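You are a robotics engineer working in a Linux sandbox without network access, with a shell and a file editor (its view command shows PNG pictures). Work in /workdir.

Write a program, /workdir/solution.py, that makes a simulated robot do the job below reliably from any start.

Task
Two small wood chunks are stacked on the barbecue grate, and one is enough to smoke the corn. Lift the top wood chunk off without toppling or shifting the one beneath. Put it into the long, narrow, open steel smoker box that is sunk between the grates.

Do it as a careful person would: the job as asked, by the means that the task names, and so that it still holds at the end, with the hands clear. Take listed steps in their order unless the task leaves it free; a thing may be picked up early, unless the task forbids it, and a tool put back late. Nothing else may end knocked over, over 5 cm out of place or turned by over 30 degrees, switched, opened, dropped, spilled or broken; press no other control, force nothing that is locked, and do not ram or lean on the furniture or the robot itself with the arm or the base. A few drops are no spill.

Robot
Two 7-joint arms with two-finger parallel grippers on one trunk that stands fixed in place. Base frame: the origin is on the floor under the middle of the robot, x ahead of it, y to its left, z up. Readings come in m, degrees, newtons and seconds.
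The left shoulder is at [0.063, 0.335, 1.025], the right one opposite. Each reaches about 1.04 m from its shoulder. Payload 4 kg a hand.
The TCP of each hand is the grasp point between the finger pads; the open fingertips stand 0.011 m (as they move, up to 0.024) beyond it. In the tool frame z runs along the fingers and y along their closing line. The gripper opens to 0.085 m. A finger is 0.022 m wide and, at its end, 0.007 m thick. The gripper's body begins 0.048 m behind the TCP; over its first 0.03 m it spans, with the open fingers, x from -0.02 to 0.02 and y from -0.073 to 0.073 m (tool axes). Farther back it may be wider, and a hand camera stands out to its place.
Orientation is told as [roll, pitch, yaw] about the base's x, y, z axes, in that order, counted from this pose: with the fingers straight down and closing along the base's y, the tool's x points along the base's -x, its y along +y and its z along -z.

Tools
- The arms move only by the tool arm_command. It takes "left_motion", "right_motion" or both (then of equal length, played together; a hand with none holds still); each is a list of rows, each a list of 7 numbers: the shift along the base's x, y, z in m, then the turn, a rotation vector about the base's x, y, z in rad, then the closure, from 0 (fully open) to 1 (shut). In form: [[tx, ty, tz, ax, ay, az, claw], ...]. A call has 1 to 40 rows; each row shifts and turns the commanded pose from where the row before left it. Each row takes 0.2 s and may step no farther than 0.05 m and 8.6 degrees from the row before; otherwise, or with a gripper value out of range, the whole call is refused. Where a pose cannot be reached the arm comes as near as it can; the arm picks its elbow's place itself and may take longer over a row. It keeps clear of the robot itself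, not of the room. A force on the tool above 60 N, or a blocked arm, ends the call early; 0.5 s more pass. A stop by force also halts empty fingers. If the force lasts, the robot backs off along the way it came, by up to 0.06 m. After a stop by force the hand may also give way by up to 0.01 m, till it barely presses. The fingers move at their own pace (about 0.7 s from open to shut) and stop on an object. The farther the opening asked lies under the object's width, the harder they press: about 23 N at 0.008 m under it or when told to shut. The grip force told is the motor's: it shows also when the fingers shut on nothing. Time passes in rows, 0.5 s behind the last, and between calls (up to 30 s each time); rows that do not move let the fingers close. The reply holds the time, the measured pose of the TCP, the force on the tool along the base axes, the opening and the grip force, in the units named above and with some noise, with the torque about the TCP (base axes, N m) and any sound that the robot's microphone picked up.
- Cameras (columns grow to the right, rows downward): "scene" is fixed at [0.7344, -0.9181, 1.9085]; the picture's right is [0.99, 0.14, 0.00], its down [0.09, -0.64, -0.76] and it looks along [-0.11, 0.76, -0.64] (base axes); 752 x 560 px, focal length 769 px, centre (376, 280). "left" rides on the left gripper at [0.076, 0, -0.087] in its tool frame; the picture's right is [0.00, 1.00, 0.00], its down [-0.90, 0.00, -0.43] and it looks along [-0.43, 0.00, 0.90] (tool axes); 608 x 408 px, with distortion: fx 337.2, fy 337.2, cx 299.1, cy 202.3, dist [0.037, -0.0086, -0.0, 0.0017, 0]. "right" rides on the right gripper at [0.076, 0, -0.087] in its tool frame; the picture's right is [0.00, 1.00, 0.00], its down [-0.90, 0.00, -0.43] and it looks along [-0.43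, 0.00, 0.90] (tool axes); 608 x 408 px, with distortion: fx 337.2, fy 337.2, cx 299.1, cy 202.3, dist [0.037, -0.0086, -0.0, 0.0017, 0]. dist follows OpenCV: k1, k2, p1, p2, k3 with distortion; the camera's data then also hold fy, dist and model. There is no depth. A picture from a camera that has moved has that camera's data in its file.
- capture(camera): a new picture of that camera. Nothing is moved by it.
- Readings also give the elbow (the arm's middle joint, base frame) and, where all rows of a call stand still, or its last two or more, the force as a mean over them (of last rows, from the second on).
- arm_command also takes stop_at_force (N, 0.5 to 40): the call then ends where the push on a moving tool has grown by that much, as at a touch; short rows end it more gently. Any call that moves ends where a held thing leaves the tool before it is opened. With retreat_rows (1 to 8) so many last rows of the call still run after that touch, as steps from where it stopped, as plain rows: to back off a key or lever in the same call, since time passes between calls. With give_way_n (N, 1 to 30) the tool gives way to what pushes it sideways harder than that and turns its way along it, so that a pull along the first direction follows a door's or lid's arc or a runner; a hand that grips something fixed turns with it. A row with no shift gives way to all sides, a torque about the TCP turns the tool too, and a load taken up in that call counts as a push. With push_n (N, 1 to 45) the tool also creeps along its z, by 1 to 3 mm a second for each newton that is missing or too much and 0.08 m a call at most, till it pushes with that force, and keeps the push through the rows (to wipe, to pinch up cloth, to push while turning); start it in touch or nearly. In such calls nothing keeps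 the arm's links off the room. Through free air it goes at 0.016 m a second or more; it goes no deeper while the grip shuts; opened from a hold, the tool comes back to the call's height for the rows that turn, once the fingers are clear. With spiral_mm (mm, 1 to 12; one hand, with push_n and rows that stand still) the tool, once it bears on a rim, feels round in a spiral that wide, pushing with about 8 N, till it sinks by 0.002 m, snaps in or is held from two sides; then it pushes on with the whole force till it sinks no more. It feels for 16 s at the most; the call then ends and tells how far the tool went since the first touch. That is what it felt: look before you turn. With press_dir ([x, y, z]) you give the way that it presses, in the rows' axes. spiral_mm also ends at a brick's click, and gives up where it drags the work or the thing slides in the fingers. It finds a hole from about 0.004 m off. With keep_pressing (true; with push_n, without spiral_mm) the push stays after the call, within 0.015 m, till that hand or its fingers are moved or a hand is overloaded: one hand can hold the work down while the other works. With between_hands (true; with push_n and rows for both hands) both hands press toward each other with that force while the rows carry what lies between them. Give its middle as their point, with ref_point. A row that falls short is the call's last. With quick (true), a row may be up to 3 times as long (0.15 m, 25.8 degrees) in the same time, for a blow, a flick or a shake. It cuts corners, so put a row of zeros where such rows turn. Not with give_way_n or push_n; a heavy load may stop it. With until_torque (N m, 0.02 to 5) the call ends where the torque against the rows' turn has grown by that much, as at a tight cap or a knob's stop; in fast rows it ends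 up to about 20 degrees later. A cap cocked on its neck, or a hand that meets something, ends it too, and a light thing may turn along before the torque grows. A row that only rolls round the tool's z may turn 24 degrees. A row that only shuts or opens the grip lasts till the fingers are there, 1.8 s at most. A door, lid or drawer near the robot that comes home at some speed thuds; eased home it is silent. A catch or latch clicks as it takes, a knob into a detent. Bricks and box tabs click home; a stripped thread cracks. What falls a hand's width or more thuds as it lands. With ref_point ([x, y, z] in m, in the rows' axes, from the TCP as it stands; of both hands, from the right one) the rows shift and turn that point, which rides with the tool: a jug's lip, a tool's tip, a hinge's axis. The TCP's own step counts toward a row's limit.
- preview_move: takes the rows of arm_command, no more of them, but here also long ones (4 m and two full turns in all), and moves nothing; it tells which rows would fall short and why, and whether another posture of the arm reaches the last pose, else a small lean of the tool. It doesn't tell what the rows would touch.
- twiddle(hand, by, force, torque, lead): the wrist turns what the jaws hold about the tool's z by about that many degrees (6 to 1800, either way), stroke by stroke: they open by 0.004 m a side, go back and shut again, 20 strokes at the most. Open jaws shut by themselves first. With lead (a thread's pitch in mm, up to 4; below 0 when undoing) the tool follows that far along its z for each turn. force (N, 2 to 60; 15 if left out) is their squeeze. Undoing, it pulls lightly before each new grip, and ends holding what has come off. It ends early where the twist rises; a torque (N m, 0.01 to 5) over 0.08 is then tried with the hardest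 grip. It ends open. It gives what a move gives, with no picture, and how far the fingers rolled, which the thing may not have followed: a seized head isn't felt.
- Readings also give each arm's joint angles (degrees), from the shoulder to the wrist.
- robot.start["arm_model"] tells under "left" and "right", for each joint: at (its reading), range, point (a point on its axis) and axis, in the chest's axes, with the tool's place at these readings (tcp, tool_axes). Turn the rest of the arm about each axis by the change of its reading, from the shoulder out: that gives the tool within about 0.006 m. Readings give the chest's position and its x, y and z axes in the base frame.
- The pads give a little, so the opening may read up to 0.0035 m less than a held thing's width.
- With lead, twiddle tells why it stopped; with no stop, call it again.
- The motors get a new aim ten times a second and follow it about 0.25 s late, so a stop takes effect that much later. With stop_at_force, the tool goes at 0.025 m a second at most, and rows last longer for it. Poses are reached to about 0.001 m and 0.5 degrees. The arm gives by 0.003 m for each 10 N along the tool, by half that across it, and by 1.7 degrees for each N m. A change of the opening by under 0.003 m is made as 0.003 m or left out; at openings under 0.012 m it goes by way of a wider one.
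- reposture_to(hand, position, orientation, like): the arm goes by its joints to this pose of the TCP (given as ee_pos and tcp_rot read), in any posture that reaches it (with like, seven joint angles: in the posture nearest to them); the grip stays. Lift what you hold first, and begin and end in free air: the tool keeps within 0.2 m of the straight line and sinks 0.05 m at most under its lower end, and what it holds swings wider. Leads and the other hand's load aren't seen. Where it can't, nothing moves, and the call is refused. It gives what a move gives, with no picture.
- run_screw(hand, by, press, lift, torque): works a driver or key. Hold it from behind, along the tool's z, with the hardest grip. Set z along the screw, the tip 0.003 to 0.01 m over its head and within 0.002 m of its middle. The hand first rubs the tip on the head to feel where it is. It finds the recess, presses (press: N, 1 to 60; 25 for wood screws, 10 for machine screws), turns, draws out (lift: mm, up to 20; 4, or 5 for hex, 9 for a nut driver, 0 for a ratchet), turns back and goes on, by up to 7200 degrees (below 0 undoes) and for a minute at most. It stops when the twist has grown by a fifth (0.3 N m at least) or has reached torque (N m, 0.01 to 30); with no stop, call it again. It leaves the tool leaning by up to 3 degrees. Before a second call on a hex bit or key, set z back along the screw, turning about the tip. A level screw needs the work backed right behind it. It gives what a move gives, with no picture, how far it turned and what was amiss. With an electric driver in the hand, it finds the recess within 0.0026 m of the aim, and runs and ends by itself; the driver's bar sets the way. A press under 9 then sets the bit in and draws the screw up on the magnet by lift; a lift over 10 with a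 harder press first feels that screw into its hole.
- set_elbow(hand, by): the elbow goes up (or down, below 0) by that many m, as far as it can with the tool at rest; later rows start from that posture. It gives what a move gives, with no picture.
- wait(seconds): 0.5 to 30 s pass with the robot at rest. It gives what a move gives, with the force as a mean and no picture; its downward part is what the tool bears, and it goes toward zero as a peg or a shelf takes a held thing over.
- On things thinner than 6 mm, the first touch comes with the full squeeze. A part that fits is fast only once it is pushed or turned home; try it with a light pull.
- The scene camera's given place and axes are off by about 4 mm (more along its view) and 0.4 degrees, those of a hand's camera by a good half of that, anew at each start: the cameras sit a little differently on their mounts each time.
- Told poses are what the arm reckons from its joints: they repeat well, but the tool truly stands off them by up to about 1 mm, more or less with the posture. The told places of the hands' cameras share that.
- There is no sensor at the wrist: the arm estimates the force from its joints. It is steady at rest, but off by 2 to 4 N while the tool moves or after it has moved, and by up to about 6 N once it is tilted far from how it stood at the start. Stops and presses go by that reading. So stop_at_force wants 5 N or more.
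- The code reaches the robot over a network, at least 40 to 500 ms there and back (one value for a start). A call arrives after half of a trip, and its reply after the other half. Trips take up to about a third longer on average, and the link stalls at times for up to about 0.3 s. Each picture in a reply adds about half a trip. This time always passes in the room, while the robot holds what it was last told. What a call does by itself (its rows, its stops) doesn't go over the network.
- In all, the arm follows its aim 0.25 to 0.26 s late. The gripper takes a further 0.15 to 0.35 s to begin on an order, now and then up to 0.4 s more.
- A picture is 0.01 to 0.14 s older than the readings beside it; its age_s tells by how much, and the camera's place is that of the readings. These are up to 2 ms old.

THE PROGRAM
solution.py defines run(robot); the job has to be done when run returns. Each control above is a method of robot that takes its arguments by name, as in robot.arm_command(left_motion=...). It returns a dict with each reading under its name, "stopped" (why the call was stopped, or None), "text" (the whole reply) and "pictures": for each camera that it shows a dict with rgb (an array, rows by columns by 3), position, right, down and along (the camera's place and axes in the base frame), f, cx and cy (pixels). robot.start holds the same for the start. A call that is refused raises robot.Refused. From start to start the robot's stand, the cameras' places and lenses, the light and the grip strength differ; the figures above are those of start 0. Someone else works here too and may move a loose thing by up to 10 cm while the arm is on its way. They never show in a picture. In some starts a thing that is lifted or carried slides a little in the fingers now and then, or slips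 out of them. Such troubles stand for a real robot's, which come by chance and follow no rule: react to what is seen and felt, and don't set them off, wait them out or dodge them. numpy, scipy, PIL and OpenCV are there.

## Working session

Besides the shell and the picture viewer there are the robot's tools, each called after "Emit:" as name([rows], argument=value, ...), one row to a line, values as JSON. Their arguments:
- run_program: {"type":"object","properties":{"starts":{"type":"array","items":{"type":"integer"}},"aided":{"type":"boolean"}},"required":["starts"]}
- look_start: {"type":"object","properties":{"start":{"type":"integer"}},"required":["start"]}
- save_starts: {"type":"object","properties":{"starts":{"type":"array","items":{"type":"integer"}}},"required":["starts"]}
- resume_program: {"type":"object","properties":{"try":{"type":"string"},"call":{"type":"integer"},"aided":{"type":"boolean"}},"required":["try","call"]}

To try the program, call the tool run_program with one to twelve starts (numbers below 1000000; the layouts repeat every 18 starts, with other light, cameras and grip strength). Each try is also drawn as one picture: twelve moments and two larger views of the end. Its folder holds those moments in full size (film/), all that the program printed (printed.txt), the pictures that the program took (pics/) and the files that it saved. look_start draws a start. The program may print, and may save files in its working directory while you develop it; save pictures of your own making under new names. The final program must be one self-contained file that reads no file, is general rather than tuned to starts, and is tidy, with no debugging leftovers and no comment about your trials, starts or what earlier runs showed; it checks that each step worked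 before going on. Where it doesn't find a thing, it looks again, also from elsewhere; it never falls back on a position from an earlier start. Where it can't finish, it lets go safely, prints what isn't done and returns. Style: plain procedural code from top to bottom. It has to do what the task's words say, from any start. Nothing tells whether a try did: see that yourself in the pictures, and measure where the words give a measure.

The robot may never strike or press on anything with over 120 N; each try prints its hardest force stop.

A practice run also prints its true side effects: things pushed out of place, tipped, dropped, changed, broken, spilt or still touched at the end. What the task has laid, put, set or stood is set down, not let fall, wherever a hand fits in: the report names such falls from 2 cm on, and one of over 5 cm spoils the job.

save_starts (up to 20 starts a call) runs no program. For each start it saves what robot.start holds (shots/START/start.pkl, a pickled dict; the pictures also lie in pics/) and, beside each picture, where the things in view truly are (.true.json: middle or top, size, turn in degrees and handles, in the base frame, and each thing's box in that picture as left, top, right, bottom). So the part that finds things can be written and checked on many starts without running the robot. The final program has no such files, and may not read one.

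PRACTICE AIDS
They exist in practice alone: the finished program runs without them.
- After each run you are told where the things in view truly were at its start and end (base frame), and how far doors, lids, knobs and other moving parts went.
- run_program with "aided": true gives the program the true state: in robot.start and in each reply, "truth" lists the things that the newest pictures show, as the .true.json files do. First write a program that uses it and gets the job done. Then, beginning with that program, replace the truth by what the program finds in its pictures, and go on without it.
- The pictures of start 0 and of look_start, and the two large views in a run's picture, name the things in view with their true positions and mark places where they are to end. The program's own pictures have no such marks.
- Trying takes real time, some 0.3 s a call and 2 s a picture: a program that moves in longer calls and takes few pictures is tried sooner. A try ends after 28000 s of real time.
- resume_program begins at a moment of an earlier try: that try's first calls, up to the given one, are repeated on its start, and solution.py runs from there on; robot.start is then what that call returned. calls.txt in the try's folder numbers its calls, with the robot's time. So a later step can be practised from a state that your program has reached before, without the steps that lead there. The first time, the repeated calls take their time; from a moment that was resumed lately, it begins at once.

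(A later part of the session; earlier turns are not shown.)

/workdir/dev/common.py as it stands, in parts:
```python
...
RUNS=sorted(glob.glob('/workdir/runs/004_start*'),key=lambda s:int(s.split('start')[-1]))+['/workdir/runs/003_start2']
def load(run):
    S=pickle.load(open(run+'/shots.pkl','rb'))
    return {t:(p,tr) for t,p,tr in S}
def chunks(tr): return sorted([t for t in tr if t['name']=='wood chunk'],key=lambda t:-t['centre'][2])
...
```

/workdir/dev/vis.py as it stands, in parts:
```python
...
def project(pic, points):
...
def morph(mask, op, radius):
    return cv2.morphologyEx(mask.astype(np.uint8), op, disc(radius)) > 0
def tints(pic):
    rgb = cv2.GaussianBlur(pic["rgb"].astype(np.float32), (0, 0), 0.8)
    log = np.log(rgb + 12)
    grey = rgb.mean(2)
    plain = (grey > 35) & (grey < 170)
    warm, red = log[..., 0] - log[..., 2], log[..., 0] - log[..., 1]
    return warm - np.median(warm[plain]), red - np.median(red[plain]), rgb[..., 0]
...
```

View /tmp/c.png

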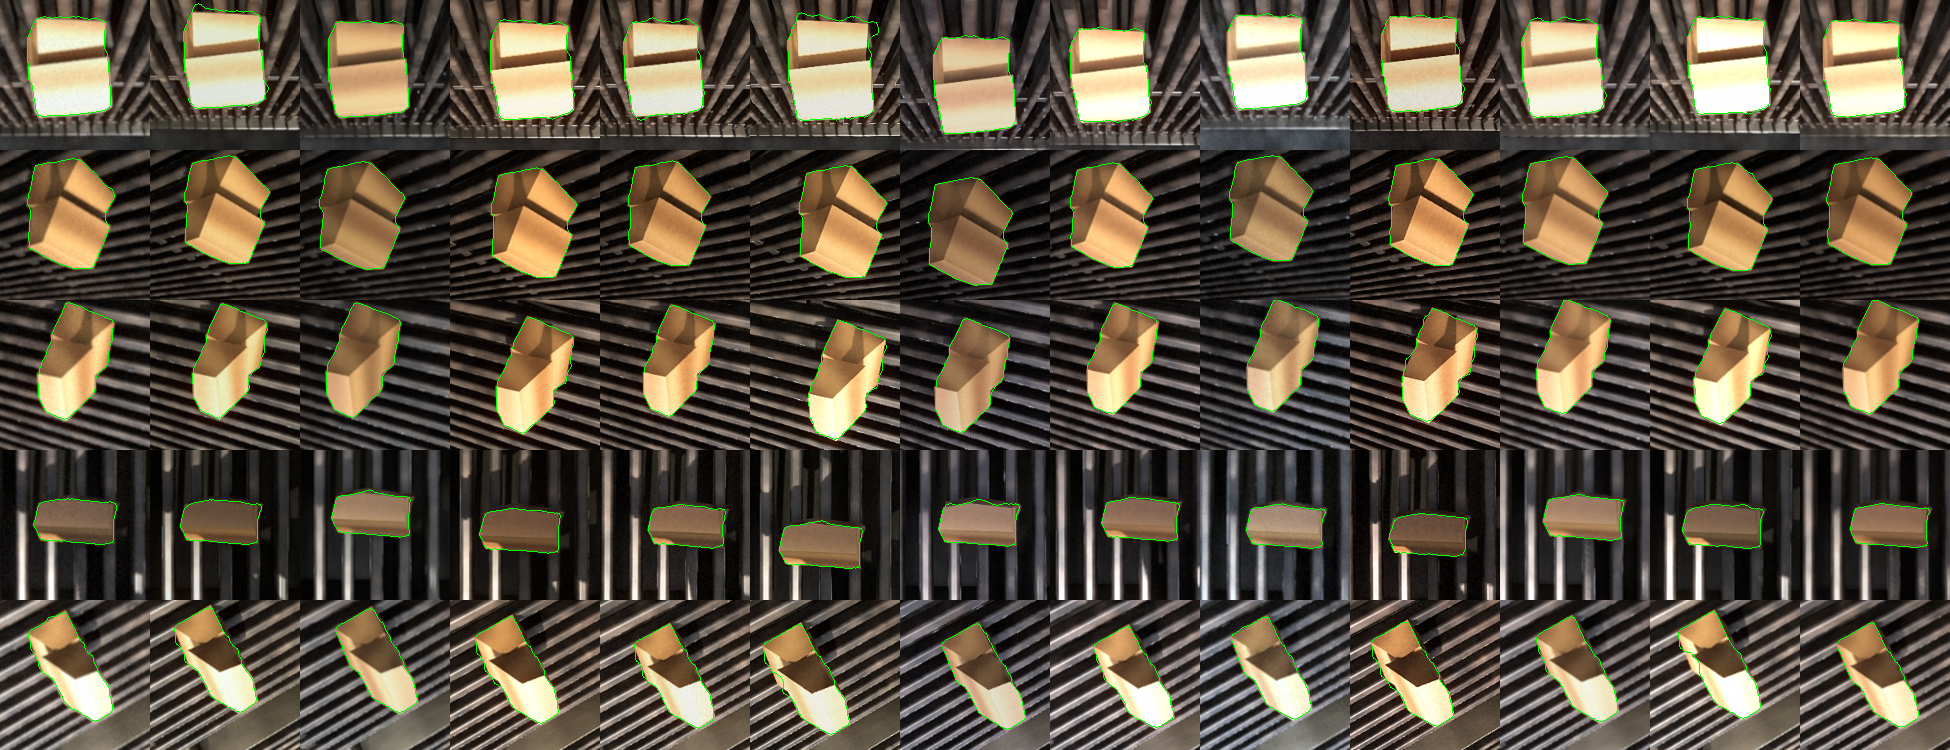

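```bash
cd /workdir; ls; cat solution.py; echo ------; cat dev/common.py; echo ------; cat dev/vis.py; echo -----; cat dev/ev.py
```

```text
dev
pics
runs
shots
solution.py
start0
import pickle
import numpy as np
from scipy.spatial.transform import Rotation as Rot
R0=np.diag([-1.,1,-1])
SH=np.array([0.063,0.335,1.025])
CAM=np.array([0.076,0,-0.087])
def frame(yaw,lean):
    return Rot.from_rotvec(np.radians([-lean[1],lean[0],0])).as_matrix()@Rot.from_euler('z',yaw,degrees=True).as_matrix()@R0
def run(robot):
    r=robot.start
    st={'r':r,'p':np.array(r['left_ee_pos']),'yaw':r['left_tcp_rot'][2],'lean':np.zeros(2),'claw':0.0,'c':None}
    def truth():
        tr=st['r']['truth']
        return sorted([t for t in tr if t['name']=='wood chunk'],key=lambda t:-t['centre'][2])
    def note(r):
        st['r']=r
        c=[(t['centre'],t['yaw'],t['tilt']) for t in truth()]
        if c!=st['c']: print('   TRUTH',r.get('t'),c); st['c']=c
    def move(p,yaw=None,lean=None,claw=None,step=0.03,**kw):
        yaw=st['yaw'] if yaw is None else yaw
        lean=st['lean'] if lean is None else np.array(lean,float)
        claw=st['claw'] if claw is None else claw
        d=p-st['p']
        n=int(max(1,np.ceil(np.linalg.norm(d)/step),np.ceil((abs(yaw-st['yaw'])+np.linalg.norm(lean-st['lean']))/8)))
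        F=[frame(st['yaw']+(yaw-st['yaw'])*k/n,st['lean']+(lean-st['lean'])*k/n) for k in range(n+1)]
        rows=[[*(d/n),*Rot.from_matrix(F[k+1]@F[k].T).as_rotvec(),claw] for k in range(n)]
        r=robot.arm_command(left_motion=[[float(v) for v in x] for x in rows],**kw); note(r)
        R1=Rot.from_euler('xyz',r['left_tcp_rot'],degrees=True).as_matrix()@R0
        print('moved',n,np.round(p,3),yaw,np.round(lean),'err',np.round((r['left_ee_pos']-p)*1000,1),np.round(np.degrees(Rot.from_matrix(F[-1]@R1.T).as_rotvec()),1),r['stopped'],r['left_joint angles'],r['t'],r['left_force'],r['left_width'],r['left_finger_force'])
        st.update(p=np.array(p),yaw=yaw,lean=lean,claw=claw)
        if r['stopped']: st['p']=np.array(r['left_ee_pos']); print(r['stopped'])
        return r
    def reach(target,off,yaw,lean):
        lean=np.array(lean,float); to=(SH-target)[:2]; to/=np.linalg.norm(to)
        for k in range(40):
            R=frame(yaw,lean); p=target-R@off
            if np.linalg.norm(p-0.31*R[:,2]-SH)<0.705: break
            lean=lean+to
        return p,yaw,lean
    shots=[]
    def snap(tag,cam='left'):
        r=robot.capture(camera=cam); note(r)
        shots.append((tag,r['pictures'][cam],r['truth']))
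    def view(tag,target,yaw,lean,ang,dist):
        a=np.radians(ang)
        move(*reach(target,CAM+dist*np.array([-np.sin(a),0,np.cos(a)]),yaw,lean)); snap(tag)
    note(r)
    box=np.array([t for t in r['truth'] if t['name']=='smoker box'][0]['centre'])
    c=np.array(truth()[0]['centre'])
    view('over',c,0,(-12,0),25,0.33); snap('scene','scene')
    for i,(yaw,lean,ang) in enumerate([(0,(-35,0),38),(50,(-25,-12),36),(90,(-20,-12),36),(180,(-25,0),28),(250,(-18,22),36)]):
        c=np.array(truth()[0]['centre'])-[0,0,0.012]
        view(f's{i}',c,yaw,lean,ang,0.22)
    c=np.array(truth()[0]['centre'])
    view('high',c-[0,0,0.04],180,(-25,0),25,0.33)
    b=np.array([box[0]-0.14,box[1],0.93])
    view('box',b,180,(-25,0),25,0.28)
    for attempt in range(3):
        top=truth()[0]; c=np.array(top['centre'])
        yaw=180+top['yaw']+90-2; lean=np.array([-22.,8*0+8.])
        R=frame(yaw,lean)
        g=c+[0,0,0.0]-R[:,2]*0.016
        move(g+[0,0,0.06],yaw,lean); snap('above')
        if np.linalg.norm(np.array(truth()[0]['centre'])-c)>0.002: continue
        r=move(g,step=0.015); g=g-(np.array(r['left_ee_pos'])-g); move(g); snap('around')
        if np.linalg.norm(np.array(truth()[0]['centre'])-c)>0.002: move(g+[0,0,.06]); continue
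        break
    move(g,claw=0.36)
    for cl in (0.42,0.47,0.52,0.62): move(g,claw=cl)
    move(g+[0,0,0.025],step=0.008); snap('lifted')
    put=np.array([box[0]-0.246+0.105,box[1]-0.003,0.975])
    p,yaw,lean=reach(put,np.zeros(3),90,(0,16))
    move(np.array([put[0],(put[1]+c[1])/2,g[2]+0.025]),yaw,lean,step=0.02)
    move(put,step=0.015); snap('overbox')
    move(put-[0,0,0.05],step=0.01)
    r=move(put-[0,0,0.085],step=0.002,stop_at_force=7); snap('down')
    move(st['p'],claw=0.33); move(st['p'])
    R=frame(st['yaw'],st['lean'])
    move(st['p']+[0,0,0.07],step=0.01); snap('up')
    view('check',put-[0,0,0.08],180,(-25,0),25,0.26); snap('scene2','scene')
    pickle.dump(shots,open('shots.pkl','wb')); pass
------
import pickle,numpy as np,cv2,json
def project(p,P):
    d=np.asarray(P,float)-p['position']
    z=d@p['along']; x=d@p['right']/z; y=d@p['down']/z
    if 'dist' in p:
        k1,k2,p1,p2,k3=p['dist']; r=x*x+y*y; s=1+r*(k1+r*(k2+r*k3))
        x,y=x*s+2*p1*x*y+p2*(r+2*x*x),y*s+p1*(r+2*y*y)+2*p2*x*y
    return np.stack([p['cx']+p['f']*x,p['cy']+p.get('fy',p['f'])*y],-1)
def ray(p,uv):
    K=np.array([[p['f'],0,p['cx']],[0,p.get('fy',p['f']),p['cy']],[0,0,1]])
    x=cv2.undistortPoints(np.array([[uv]],float),K,np.array(p.get('dist',np.zeros(5))))[0,0]
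    d=x[0]*p['right']+x[1]*p['down']+p['along']; return d/np.linalg.norm(d)
def tri(L):
    A=0;b=0
    for o,d in L:
        M=np.eye(3)-np.outer(d,d);A=A+M;b=b+M@o
    P=np.linalg.solve(A,b); return P,[round(np.linalg.norm(np.cross(P-o,d)),4) for o,d in L]
def rect(p,z,x0,x1,y0,y1,s=0.001):
    X,Y=np.meshgrid(np.arange(x0,x1,s),np.arange(y0,y1,s),indexing='ij')
    uv=project(p,np.stack([X,Y,np.full_like(X,z)],-1)).astype(np.float32)
    return cv2.remap(p['rgb'],uv[...,0],uv[...,1],cv2.INTER_LINEAR)
import glob
RUNS=sorted(glob.glob('/workdir/runs/004_start*'),key=lambda s:int(s.split('start')[-1]))+['/workdir/runs/003_start2']
def load(run):
    S=pickle.load(open(run+'/shots.pkl','rb'))
    return {t:(p,tr) for t,p,tr in S}
def chunks(tr): return sorted([t for t in tr if t['name']=='wood chunk'],key=lambda t:-t['centre'][2])
def crop(p,P,h=70,size=None):
    u,v=np.round(project(p,P)).astype(int)
    im=cv2.copyMakeBorder(p['rgb'],h,h,h,h,0)[v:v+2*h,u:u+2*h]
    return im if size is None else cv2.resize(im,(size,size),interpolation=cv2.INTER_CUBIC)
------
import itertools
import cv2
import numpy as np
from scipy import ndimage
from scipy.optimize import least_squares
VOXEL=0.001
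def project(pic, points):
    d = np.asarray(points, float) - pic["position"]
    depth = np.maximum(d @ pic["along"], 1e-3)
    x = np.clip(d @ pic["right"] / depth, -1.5, 1.5)
    y = np.clip(d @ pic["down"] / depth, -1.5, 1.5)
    k1, k2, p1, p2, k3 = pic.get("dist", np.zeros(5))
    rr = x * x + y * y
    gain = 1 + rr * (k1 + rr * (k2 + rr * k3))
    u = x * gain + 2 * p1 * x * y + p2 * (rr + 2 * x * x)
    v = y * gain + p1 * (rr + 2 * y * y) + 2 * p2 * x * y
    return np.stack([pic["cx"] + pic["f"] * u, pic["cy"] + pic.get("fy", pic["f"]) * v], -1)
def rays(pic, pixels):
    lens = np.array([[pic["f"], 0, pic["cx"]], [0, pic.get("fy", pic["f"]), pic["cy"]], [0, 0, 1]])
    flat = cv2.undistortPoints(np.asarray(pixels, float).reshape(-1, 1, 2), lens, np.asarray(pic.get("dist", np.zeros(5)), float))[:, 0]
    d = flat[:, :1] * pic["right"] + flat[:, 1:] * pic["down"] + pic["along"]
    return d / np.linalg.norm(d, axis=1, keepdims=True)
def sample(image, pixels, outside):
    u, v = np.moveaxis(np.rint(pixels).astype(int), -1, 0)
    inside = (u >= 0) & (v >= 0) & (u < image.shape[1]) & (v < image.shape[0])
    return np.where(inside, image[v * inside, u * inside], outside)
def disc(radius):
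    size = 2 * max(1, int(round(radius))) + 1
    return cv2.getStructuringElement(cv2.MORPH_ELLIPSE, (size, size))
def morph(mask, op, radius):
    return cv2.morphologyEx(mask.astype(np.uint8), op, disc(radius)) > 0
def tints(pic):
    rgb = cv2.GaussianBlur(pic["rgb"].astype(np.float32), (0, 0), 0.8)
    log = np.log(rgb + 12)
    grey = rgb.mean(2)
    plain = (grey > 35) & (grey < 170)
    warm, red = log[..., 0] - log[..., 2], log[..., 0] - log[..., 1]
    return warm - np.median(warm[plain]), red - np.median(red[plain]), rgb[..., 0]
def silhouette(pic, point):
    warm, red, light = tints(pic)
    per_mm = pic["f"] / np.linalg.norm(point - pic["position"]) / 1000
    rows, cols = np.indices(light.shape)
    u, v = project(pic, point)
    away = np.hypot(cols - u, rows - v) / per_mm
    pale = light > max(160, 0.78 * np.percentile(light[away < 25], 90))
    pale &= morph(morph(pale, cv2.MORPH_OPEN, 4 * per_mm), cv2.MORPH_DILATE, 2 * per_mm)
    loose = ((warm > 0.2) & (red > 0.03)) | pale
    glow = light < 0.55 * cv2.dilate(light, disc(4))
    mask = morph(loose & ~glow, cv2.MORPH_CLOSE, 5) & morph(loose, cv2.MORPH_CLOSE, 1)
    mask = morph(ndimage.binary_fill_holes(mask), cv2.MORPH_OPEN, 2.5 * per_mm)
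    core = morph((warm > 0.27) & (red > 0.08) & mask, cv2.MORPH_OPEN, 1.5*per_mm) & (away < 50)
    labels = ndimage.label(mask)[0]
    mask = np.isin(labels, labels[core | (pale & (away < 20))]) & mask
    return morph(mask, cv2.MORPH_CLOSE, 7 * per_mm), core
def shifted(pic, offset):
    axes = np.array([pic["right"], pic["down"], pic["along"]])
    return dict(pic, position=pic["position"] + offset @ axes)
def mount_offset(pics, masks):
    rims = []
    for pic, mask in zip(pics, masks):
        rims.append(rays(pic, cv2.convexHull(cv2.findNonZero(mask.astype(np.uint8)))))
    def misses(offset):
        places = [shifted(pic, offset)["position"] for pic in pics]
        out = []
        for i, j in itertools.combinations(range(len(pics)), 2):
            base = places[j] - places[i]; base/=np.linalg.norm(base)
            side = np.cross(base, rims[i].mean(0)); side /= np.linalg.norm(side)
            ahead = np.cross(side, base)
            a, b = (np.arctan2(rims[k] @ side, rims[k] @ ahead) for k in (i, j))
            arm = 0.22 * (rims[i].mean(0) @ ahead)
            out += [(a.min() - b.min()) * arm, (a.max() - b.max()) * arm]
        return np.r_[np.array(out) / 0.0007, offset / [0.003, 0.003, 0.006]]
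    fit = least_squares(misses, np.zeros(3), loss="cauchy", x_scale=0.001)
    return fit.x, np.median(np.abs(fit.fun[:-3]))*0.0007
def carve(pics, masks, point, half=0.06):
    steps = np.arange(-half, half, VOXEL)
    cells = np.stack(np.meshgrid(steps, steps, steps, indexing="ij"), -1).reshape(-1, 3) + point
    for pic, mask in zip(pics, masks):
        cells = cells[sample(mask, project(pic, cells), False)]
    return cells

def flatten(pic, height, xs, ys):
    x, y = np.meshgrid(xs, ys, indexing="ij")
    uv = project(pic, np.stack([x, y, np.full_like(x, height)], -1)).astype(np.float32)
    flat = cv2.remap(pic["rgb"].astype(np.float32), uv[..., 0], uv[..., 1], cv2.INTER_LINEAR)
    u, v = uv[..., 0], uv[..., 1]
    seen = (u > 1) & (v > 1) & (u < 606) & (v < 406)
    seen &= (v < 240) | (np.abs(u - pic["cx"]) < 100)
    return flat, seen
def grate_height(pics, point):
    xs, ys = (point[k] + np.arange(-0.09, 0.09, 0.001) for k in (0, 1))
    heights = point[2] + np.arange(-0.07, 0.01, 0.001)
    scores = []
    for height in heights:
        layers = []
        for pic in pics:
            flat, seen = flatten(pic, height, xs, ys)
            grey = np.log(flat.mean(2) + 12)
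            detail = grey - cv2.blur(grey, (17, 17))
            layers.append(np.tanh(detail / 0.2) * seen)
        layers = np.array(layers)
        scores.append(np.sum(layers.sum(0) ** 2) / np.sum(layers ** 2))
    return heights[np.argmax(scores)], np.array(scores)
-----
from common import *
import vis,time
from vis import *
cols=[];tab=[]
for r in RUNS:
    D=load(r); c0=np.array(chunks(D['s0'][1])[0]['centre']); c=c0-[0,0,.01]+np.random.randn(3)*.004
    T=['s0','s1','s2','s3','s4']
    pics=[D[t][0] for t in T]; t0=time.time()
    M=[silhouette(p,c) for p in pics]; masks=[m[0] for m in M]
    off,res=mount_offset(pics,masks)
    line=f"{r[-7:]} off {np.round(off*1000,1)} res {res*1000:.2f}"; row=[]
    for o in (np.zeros(3),off):
        P=[shifted(p,o) for p in pics]
        H=carve(P,masks,c)
        zt=np.percentile(H[:,2],99); U=H[H[:,2]>zt-0.016]
        m=(np.percentile(U,1,axis=0)+np.percentile(U,99,axis=0))/2
        g,sc=grate_height(P,c)
        sl=[U[np.abs(U[:,2]-z)<1e-4] for z in np.unique(U[:,2]) if z<zt-0.004]
        tilt=np.degrees(np.arctan(np.polyfit([s[0,2] for s in sl],[(np.percentile(s[:,1],2)+np.percentile(s[:,1],98))/2 for s in sl],1)[0]))
        line+=f" | n {len(H)} top {zt*1000:.1f} g {g*1000:.1f} {sc.max():.2f} mid {np.round((m-c0)[:2]*1000,1)} tilt {tilt:.1f}"
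        row+=[zt*1000,g*1000,*((m-c0)[:2]*1000),tilt]
    tab.append(row)
    print(line,round(time.time()-t0,1))
    col=[]
    for t in ['s0','s1','s2','s3','s4']:
        p=dict(D[t][0]); m,core=silhouette(p,c); im=p['rgb'].copy()
        im[m&~morph(m,cv2.MORPH_ERODE,1)]=(0,255,0); p['rgb']=im
        col.append(crop(p,c,75))
    cols.append(np.vstack(col))
print(np.mean(tab,0).round(1),np.std(tab,0).round(1)); print(sc.round(2))
cv2.imwrite('/tmp/c.png',np.hstack(cols)[...,::-1])
```

View /workdir/start0/pics/000_scene.png

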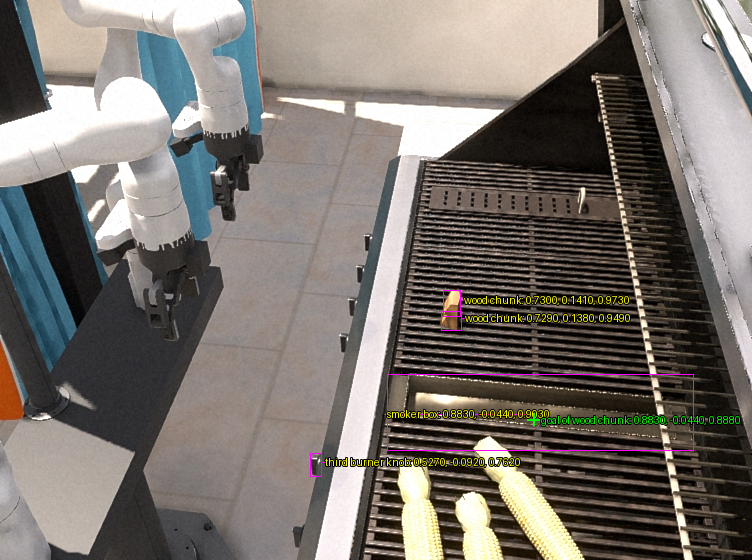

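```bash
cd /workdir/dev; cat > m1.py <<'E'
from common import *
import sys
tags=sys.argv[1].split(','); idx=[int(i) for i in sys.argv[2].split(',')]
rows=[]
for i in idx:
    D=load(RUNS[i]); row=[]
    for t in tags:
        im=D[t][0]['rgb']; h=300; row.append(cv2.resize(im,(int(im.shape[1]*h/im.shape[0]),h),interpolation=cv2.INTER_AREA))
    rows.append(np.hstack(row))
cv2.imwrite('/tmp/c.png',np.vstack(rows)[...,::-1])
E
python m1.py scene,over,high,box 0,1,2,5; python -c "
import pickle
s=pickle.load(open('/workdir/shots/0/start.pkl','rb')); print(s.keys()); print(s['pictures']['left'].keys(), s['pictures']['scene'].keys()); print(s['arm_model']['left'])"; ls ../shots/0 ../shots/0/pics
```

```text
dict_keys(['stopped', 'text', 't', 'left_ee_pos', 'left_tcp_rot', 'left_force', 'left_moment', 'left_width', 'left_finger_force', 'left_joint angles', 'left_elbow', 'right_ee_pos', 'right_tcp_rot', 'right_force', 'right_moment', 'right_width', 'right_finger_force', 'right_joint angles', 'right_elbow', 'chest position', 'chest axes', 'pictures', 'arm_model'])
dict_keys(['position', 'right', 'down', 'along', 'f', 'cx', 'cy', 'fy', 'dist', 'model', 'age_s', 'rgb']) dict_keys(['position', 'right', 'down', 'along', 'f', 'cx', 'cy', 'age_s', 'rgb'])
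{'at': [28.35, 4.49, -5.01, 79.16, 0.4, 96.3, 146.64], 'range': [[-175.0, 175.0], [-126.0, 126.0], [-175.0, 175.0], [2.0, 145.0], [-175.0, 175.0], [-117.0, 117.0], [-175.0, 175.0]], 'point': [[0.06, 0.33, -0.1284], [0.0626, 0.3347, 0.0], [0.0801, 0.3325, 0.2097], [0.0911, 0.3194, 0.4195], [0.2607, 0.2003, 0.4427], [0.3486, 0.1424, 0.4544], [0.3487, 0.1421, 0.287]], 'axis': [[0.0, 0.0, -1.0], [0.4748, 0.8801, 0.0], [0.0689, -0.0372, 0.9969], [0.5497, 0.8353, -0.0068], [0.8306, -0.5457, 0.111], [0.5491, 0.8358, 0.0], [0.0011, -0.0007, -1.0]], 'slides': [False, False, False, False, False, False, False], 'tcp': [0.3488, 0.142, 0.1449], 'tool_axes': [[-1.0, -0.001, -0.0011], [-0.001, 1.0, -0.0007], [0.0011, -0.0007, -1.0]]}
../shots/0:
pics
start.pkl

../shots/0/pics:
000_left.json
000_left.png
000_left.true.json
000_right.json
000_right.png
000_right.true.json
000_scene.json
000_scene.png
000_scene.true.json
```

View /tmp/c.png

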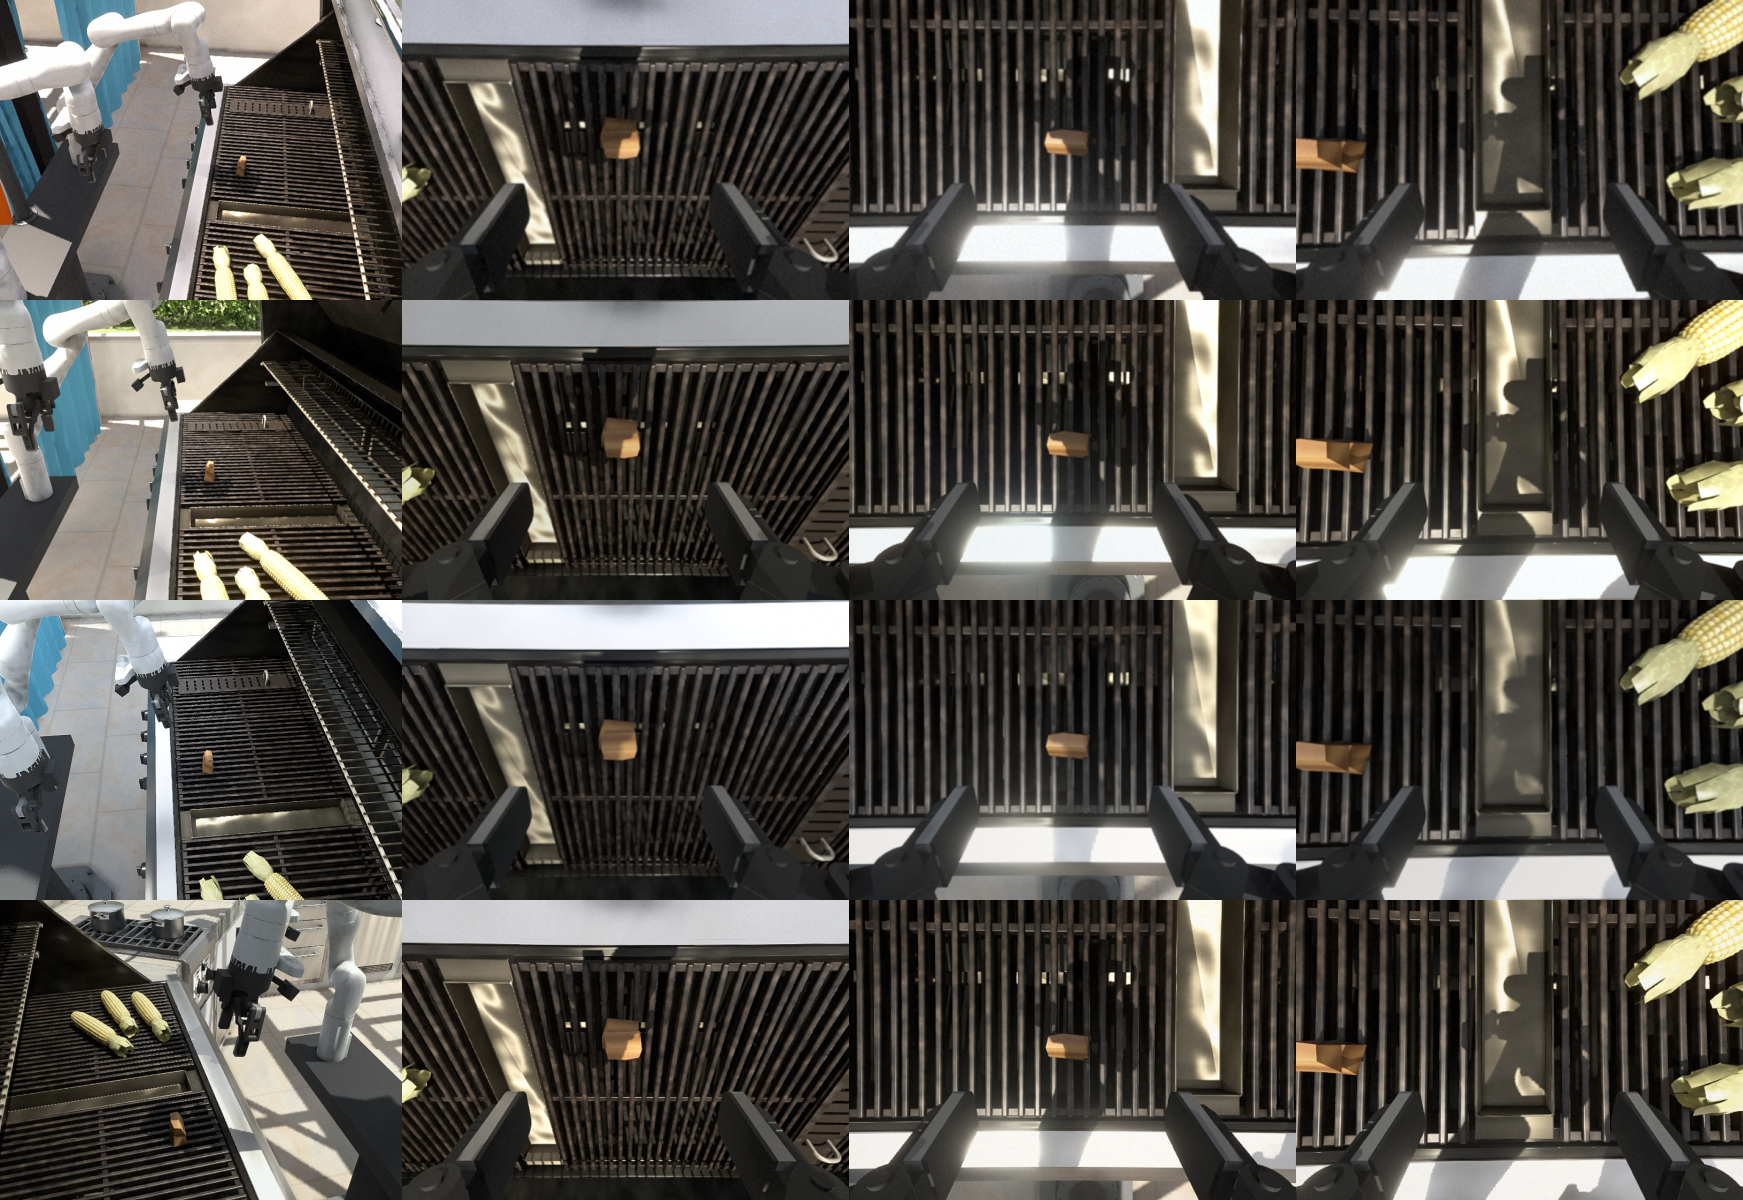

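```bash
cd /workdir/dev; cat > coarse.py <<'E'
from common import RUNS,load,chunks,crop
from vis import *
import pickle
def wood_spots(pic):
    warm, red, light = tints(pic)
    mask = morph(morph((warm > 0.27) & (red > 0.08), cv2.MORPH_OPEN, 1), cv2.MORPH_CLOSE, 3)
    labels, count = ndimage.label(mask)
    spots = []
    for k in range(1, count + 1):
        blob = labels == k
        if blob.sum() < 60: continue
        ring = morph(blob, cv2.MORPH_DILATE, 14) & ~morph(blob, cv2.MORPH_DILATE, 5)
        v,u = ndimage.center_of_mass(blob)
        spots.append((u,v,blob.sum(),np.median(warm[blob]),np.median(red[blob]),np.median(light[blob]),np.median(light[ring])))
    return spots
def show(name,p,c):
    uv=project(p,c); S=wood_spots(p)
    print(name,' '.join(('*' if np.hypot(s[0]-uv[0],s[1]-uv[1])<25 else '')+'[%d,%d a%d w%.2f r%.2f l%d ring%d]'%s for s in S))
for n in range(18):
    s=pickle.load(open(f'/workdir/shots/{n}/start.pkl','rb'))
    import json
    t=json.load(open(f'/workdir/shots/{n}/pics/000_scene.true.json'))
    t=t if isinstance(t,list) else t.get('things',t)
    c=np.array(chunks(t)[0]['centre'])
    show(f'scene{n}',s['pictures']['scene'],c)
for r in RUNS:
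    D=load(r); c=np.array(chunks(D['s0'][1])[0]['centre'])
    for t in ('over','high','check'): show(r[-7:]+t,D[t][0],c)
E
python coarse.py 2>&1 | cut -c1-330
```

```text
scene0 [607,89 a93 w0.31 r0.10 l39 ring45] [629,104 a61 w0.31 r0.10 l27 ring31] [621,150 a315 w0.28 r0.09 l32 ring31] *[451,309 a722 w0.52 r0.23 l140 ring66] [8,391 a1155 w1.91 r0.74 l168 ring59] [561,396 a3029 w0.33 r0.10 l47 ring89] [485,479 a4571 w0.43 r0.13 l35 ring161] [565,454 a365 w0.34 r0.16 l18 ring59] [613,461 a84 w0.3
scene1 *[321,316 a1680 w0.56 r0.24 l149 ring36] [430,394 a1601 w0.30 r0.09 l43 ring119] [383,396 a83 w0.35 r0.12 l18 ring56] [562,409 a287 w0.33 r0.12 l16 ring38] [519,414 a98 w0.29 r0.11 l21 ring63] [572,422 a293 w0.36 r0.12 l16 ring36] [591,431 a464 w0.39 r0.13 l18 ring39] [483,452 a973 w0.38 r0.10 l25 ring53] [597,445 a228 w0
scene2 [190,208 a192 w0.46 r0.09 l152 ring173] [144,226 a562 w0.49 r0.09 l127 ring155] [3,233 a73 w0.29 r0.15 l32 ring37] [114,267 a618 w0.52 r0.08 l140 ring126] [5,258 a109 w0.28 r0.16 l24 ring39] *[311,444 a1745 w0.49 r0.22 l116 ring43]
scene3 [723,8 a140 w0.32 r0.12 l16 ring38] *[391,323 a674 w0.52 r0.23 l154 ring81] [522,393 a3828 w0.32 r0.10 l36 ring82] [564,460 a3699 w0.36 r0.17 l24 ring86] [449,439 a1822 w0.42 r0.15 l31 ring106] [398,460 a1199 w0.49 r0.14 l26 ring68] [483,513 a2997 w0.61 r0.16 l44 ring251] [351,480 a98 w0.55 r0.13 l31 ring82] [352,493 a117
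scene4 *[387,302 a916 w0.55 r0.24 l139 ring33] [444,396 a68 w0.28 r0.08 l41 ring73] [517,505 a77 w0.38 r0.14 l14 ring77] [554,542 a176 w0.42 r0.10 l58 ring62] [491,539 a86 w0.35 r0.13 l16 ring75] [470,543 a64 w0.30 r0.10 l9 ring65] [509,556 a229 w0.43 r0.10 l28 ring209]
scene5 *[315,314 a1459 w0.53 r0.24 l130 ring41] [573,365 a489 w0.29 r0.09 l21 ring54] [475,389 a1161 w0.28 r0.08 l26 ring83] [368,418 a623 w0.31 r0.09 l49 ring70] [503,433 a92 w0.32 r0.13 l14 ring76] [437,451 a789 w0.36 r0.12 l15 ring72] [537,457 a401 w0.36 r0.13 l15 ring37] [452,462 a593 w0.44 r0.11 l24 ring51] [544,471 a449 w0
scene6 [443,16 a155 w0.66 r0.44 l125 ring98] [5,28 a280 w1.39 r0.68 l137 ring153] [42,182 a4241 w1.80 r0.72 l157 ring69] *[505,320 a1392 w0.48 r0.25 l114 ring45] [480,410 a185 w0.30 r0.14 l18 ring82] [736,420 a68 w0.31 r0.19 l24 ring77] [646,492 a3525 w0.31 r0.10 l41 ring99] [500,502 a880 w0.32 r0.12 l17 ring75] [499,520 a918 w0
scene7 [195,156 a251 w0.30 r0.10 l19 ring22] [258,203 a169 w0.50 r0.09 l122 ring158] [210,221 a434 w0.48 r0.12 l39 ring198] [272,223 a127 w0.51 r0.09 l78 ring108] [151,235 a121 w0.50 r0.08 l66 ring60] [170,244 a105 w0.55 r0.09 l112 ring132] [191,260 a82 w0.57 r0.09 l105 ring101] [14,379 a67 w0.32 r0.10 l18 ring43] *[331,428 a187
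scene8 [124,25 a111 w0.60 r0.18 l27 ring57] [5,27 a87 w0.57 r0.18 l32 ring63] [156,201 a1479 w0.50 r0.10 l167 ring76] [96,212 a1619 w0.49 r0.09 l174 ring60] [94,278 a1226 w0.51 r0.10 l172 ring200] *[335,441 a1463 w0.49 r0.22 l100 ring26]
scene9 [277,178 a121 w0.28 r0.10 l19 ring24] [316,225 a91 w0.46 r0.09 l118 ring140] [276,233 a74 w0.50 r0.10 l74 ring109] *[324,409 a1389 w0.54 r0.23 l121 ring36]
scene10 [301,11 a83 w0.55 r0.32 l208 ring199] [306,121 a118 w0.67 r0.41 l173 ring99] *[445,342 a1212 w0.56 r0.24 l147 ring47] [691,489 a208 w0.28 r0.09 l31 ring28] [741,514 a208 w0.30 r0.09 l29 ring38] [474,515 a114 w0.31 r0.10 l18 ring112] [488,532 a120 w0.35 r0.10 l24 ring130] [432,539 a65 w0.33 r0.11 l26 ring130]
scene11 [187,21 a126 w0.53 r0.31 l146 ring137] [599,64 a79 w0.29 r0.12 l18 ring9] [630,94 a202 w0.29 r0.10 l21 ring17] [205,131 a76 w0.47 r0.29 l137 ring93] *[395,318 a658 w0.55 r0.25 l138 ring43] [667,365 a63 w0.33 r0.12 l24 ring34] [676,382 a63 w0.32 r0.18 l21 ring41] [510,400 a4356 w0.33 r0.10 l40 ring91] [684,400 a79 w0.34 r
scene12 *[340,423 a1762 w0.55 r0.23 l145 ring37]
scene13 [356,21 a198 w0.61 r0.40 l141 ring96] [737,53 a627 w0.29 r0.10 l35 ring66] [736,110 a801 w0.29 r0.11 l30 ring51] [4,288 a250 w1.41 r0.65 l154 ring63] *[464,310 a1323 w0.50 r0.27 l99 ring49] [723,310 a87 w0.29 r0.12 l35 ring83] [706,327 a65 w0.32 r0.20 l13 ring91] [451,400 a210 w0.31 r0.13 l18 ring83] [723,405 a70 w0.34 r
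scene14 *[324,316 a1546 w0.57 r0.23 l147 ring27] [560,432 a81 w0.30 r0.09 l18 ring41] [456,476 a62 w0.30 r0.09 l23 ring41] [430,487 a89 w0.30 r0.12 l16 ring48] [627,500 a148 w0.35 r0.11 l14 ring69] [648,512 a106 w0.39 r0.13 l13 ring72] [622,553 a117 w0.62 r0.09 l201 ring236] [600,555 a62 w0.31 r0.10 l14 ring170]
scene15 *[325,313 a1649 w0.57 r0.24 l141 ring31] [503,360 a173 w0.34 r0.09 l28 ring65] [444,389 a153 w0.31 r0.10 l24 ring52] [580,438 a131 w0.32 r0.10 l12 ring45] [541,441 a67 w0.47 r0.09 l16 ring81] [584,456 a73 w0.35 r0.11 l21 ring54] [637,469 a442 w0.43 r0.15 l17 ring52] [601,465 a114 w0.35 r0.11 l31 ring66] [658,478 a457 w0.
scene16 [154,122 a177 w0.30 r0.09 l17 ring21] [183,131 a83 w0.31 r0.08 l20 ring23] [185,158 a336 w0.30 r0.09 l20 ring24] [166,152 a93 w0.30 r0.10 l16 ring19] [198,230 a788 w0.48 r0.18 l22 ring204] [248,220 a590 w0.45 r0.11 l48 ring216] [137,243 a139 w0.45 r0.11 l29 ring62] [175,266 a134 w0.52 r0.09 l68 ring76] *[312,430 a1758 w0
scene17 [527,201 a1318 w0.31 r0.14 l31 ring224] [424,178 a210 w0.29 r0.14 l23 ring44] [452,189 a359 w0.31 r0.15 l23 ring51] [473,205 a354 w0.33 r0.15 l28 ring74] [409,214 a130 w0.31 r0.15 l20 ring56] [560,234 a352 w0.33 r0.16 l23 ring80] [452,233 a378 w0.33 r0.14 l24 ring197] [497,251 a151 w0.34 r0.13 l17 ring199] [537,271 a91 w
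_start0over *[296,188 a2827 w0.40 r0.17 l81 ring28]
_start0high *[294,195 a1594 w0.34 r0.16 l103 ring35]
_start0check [299,187 a1179 w0.34 r0.16 l112 ring93] [18,214 a1972 w0.57 r0.23 l153 ring26]
_start3over *[297,189 a2790 w0.38 r0.17 l97 ring22] [9,277 a125 w0.33 r0.13 l20 ring52]
_start3high [420,14 a293 w0.35 r0.12 l13 ring57] [508,82 a1687 w0.35 r0.10 l45 ring77] [539,14 a103 w0.30 r0.13 l17 ring57] [538,42 a132 w0.30 r0.11 l16 ring50] *[296,199 a1369 w0.40 r0.17 l99 ring33]
_start3check [518,16 a292 w0.46 r0.10 l24 ring91] [557,3 a165 w0.67 r0.12 l30 ring211] [493,47 a125 w0.44 r0.10 l19 ring81] [238,68 a131 w0.30 r0.10 l29 ring86] [589,101 a505 w0.45 r0.10 l34 ring106] [558,108 a195 w0.39 r0.10 l36 ring115] [297,183 a1102 w0.34 r0.16 l84 ring74] [22,213 a2337 w0.59 r0.23 l137 ring29] [559,239 a79 
_start4over *[293,191 a2784 w0.43 r0.19 l110 ring27]
_start4high *[296,197 a1844 w0.37 r0.18 l127 ring32]
_start4check [301,196 a1758 w0.32 r0.17 l134 ring100] [23,216 a2395 w0.58 r0.23 l122 ring24]
_start5over *[300,191 a2748 w0.37 r0.16 l93 ring26]
_start5high [425,11 a210 w0.30 r0.12 l16 ring53] [512,80 a1619 w0.33 r0.11 l42 ring58] [541,101 a183 w0.31 r0.14 l17 ring51] [425,106 a62 w0.30 r0.10 l19 ring62] *[299,201 a1531 w0.35 r0.16 l92 ring31]
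_start5check [560,7 a314 w0.60 r0.10 l33 ring234] [484,46 a496 w0.39 r0.10 l19 ring97] [514,27 a257 w0.41 r0.10 l27 ring88] [585,101 a355 w0.41 r0.09 l38 ring110] [488,125 a446 w0.36 r0.09 l22 ring97] [557,112 a111 w0.35 r0.09 l40 ring118] [524,123 a62 w0.54 r0.09 l33 ring112] [297,186 a1179 w0.36 r0.17 l90 ring85] [19,218 a2223
_start6over *[300,189 a2621 w0.41 r0.17 l84 ring27]
_start6high [504,80 a1396 w0.34 r0.10 l42 ring72] *[297,197 a1502 w0.34 r0.16 l102 ring32]
_start6check [566,6 a243 w0.45 r0.10 l22 ring177] [520,31 a89 w0.41 r0.09 l17 ring75] [590,96 a114 w0.52 r0.10 l31 ring93] [581,117 a77 w0.36 r0.11 l14 ring49] [558,117 a132 w0.34 r0.10 l30 ring100] [303,188 a1284 w0.34 r0.16 l96 ring76] [27,215 a2724 w0.57 r0.23 l119 ring16]
_start7over *[299,191 a2798 w0.36 r0.16 l112 ring26]
_start7high [425,8 a107 w0.32 r0.11 l15 ring48] [510,71 a1080 w0.35 r0.10 l40 ring54] [423,114 a62 w0.31 r0.11 l18 ring67] *[296,200 a1729 w0.36 r0.17 l105 ring28]
_start7check [305,196 a1725 w0.31 r0.17 l133 ring96] [17,220 a1931 w0.57 r0.23 l168 ring20]
_start8over *[299,193 a2772 w0.42 r0.19 l103 ring20]
_start8high *[300,204 a1791 w0.36 r0.18 l115 ring22]
_start8check [302,195 a1192 w0.45 r0.19 l130 ring127] [22,225 a2427 w0.58 r0.23 l140 ring28]
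_start9over *[299,188 a2639 w0.38 r0.17 l115 ring29]
_start9high [504,25 a364 w0.31 r0.09 l41 ring51] [502,115 a161 w0.31 r0.09 l40 ring52] *[297,196 a1612 w0.35 r0.17 l114 ring37]
_start9check [303,187 a1496 w0.32 r0.17 l119 ring85] [27,215 a2766 w0.58 r0.23 l145 ring21]
start10over *[298,189 a2690 w0.41 r0.19 l103 ring22]
start10high [506,8 a71 w0.31 r0.10 l26 ring32] *[299,199 a1786 w0.37 r0.18 l127 ring31]
start10check [304,195 a1718 w0.31 r0.16 l158 ring119] [26,216 a2782 w0.57 r0.22 l158 ring28]
start11over *[298,190 a2718 w0.44 r0.19 l76 ring23] [11,277 a172 w0.38 r0.14 l25 ring57]
start11high [424,15 a160 w0.32 r0.13 l17 ring55] [510,77 a1749 w0.35 r0.11 l42 ring68] [542,10 a77 w0.29 r0.13 l16 ring47] [541,44 a120 w0.31 r0.13 l16 ring48] [353,99 a77 w0.38 r0.12 l25 ring23] *[296,203 a1128 w0.34 r0.16 l87 ring32]
start11check [551,9 a439 w0.61 r0.13 l29 ring215] [508,28 a253 w0.43 r0.11 l25 ring83] [480,51 a423 w0.42 r0.10 l18 ring90] [603,93 a535 w0.52 r0.11 l30 ring97] [578,101 a429 w0.41 r0.11 l38 ring101] [484,114 a255 w0.41 r0.11 l22 ring90] [547,113 a226 w0.39 r0.10 l35 ring120] [518,122 a96 w0.48 r0.11 l31 ring104] [297,186 a1024 
start12over *[296,188 a2797 w0.42 r0.19 l134 ring30]
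start12high [510,20 a292 w0.30 r0.10 l28 ring35] [507,124 a108 w0.29 r0.11 l32 ring46] *[298,193 a1847 w0.36 r0.18 l123 ring32]
start12check [303,190 a1765 w0.32 r0.17 l150 ring110] [22,213 a2371 w0.58 r0.23 l161 ring34]
start13over *[300,189 a2618 w0.39 r0.16 l87 ring30]
start13high [508,21 a233 w0.35 r0.09 l49 ring51] [421,16 a192 w0.31 r0.10 l13 ring67] [507,111 a537 w0.32 r0.09 l47 ring61] *[298,204 a1115 w0.34 r0.16 l106 ring40]
start13check [298,187 a1061 w0.39 r0.17 l86 ring82] [20,217 a2300 w0.59 r0.24 l147 ring24]
_start2over *[299,191 a2715 w0.40 r0.18 l104 ring28]
_start2high [510,20 a82 w0.30 r0.10 l32 ring35] *[302,200 a1769 w0.35 r0.17 l114 ring31]
_start2check [288,191 a2037 w0.37 r0.19 l152 ring107] [25,217 a2727 w0.58 r0.24 l138 ring25]
```

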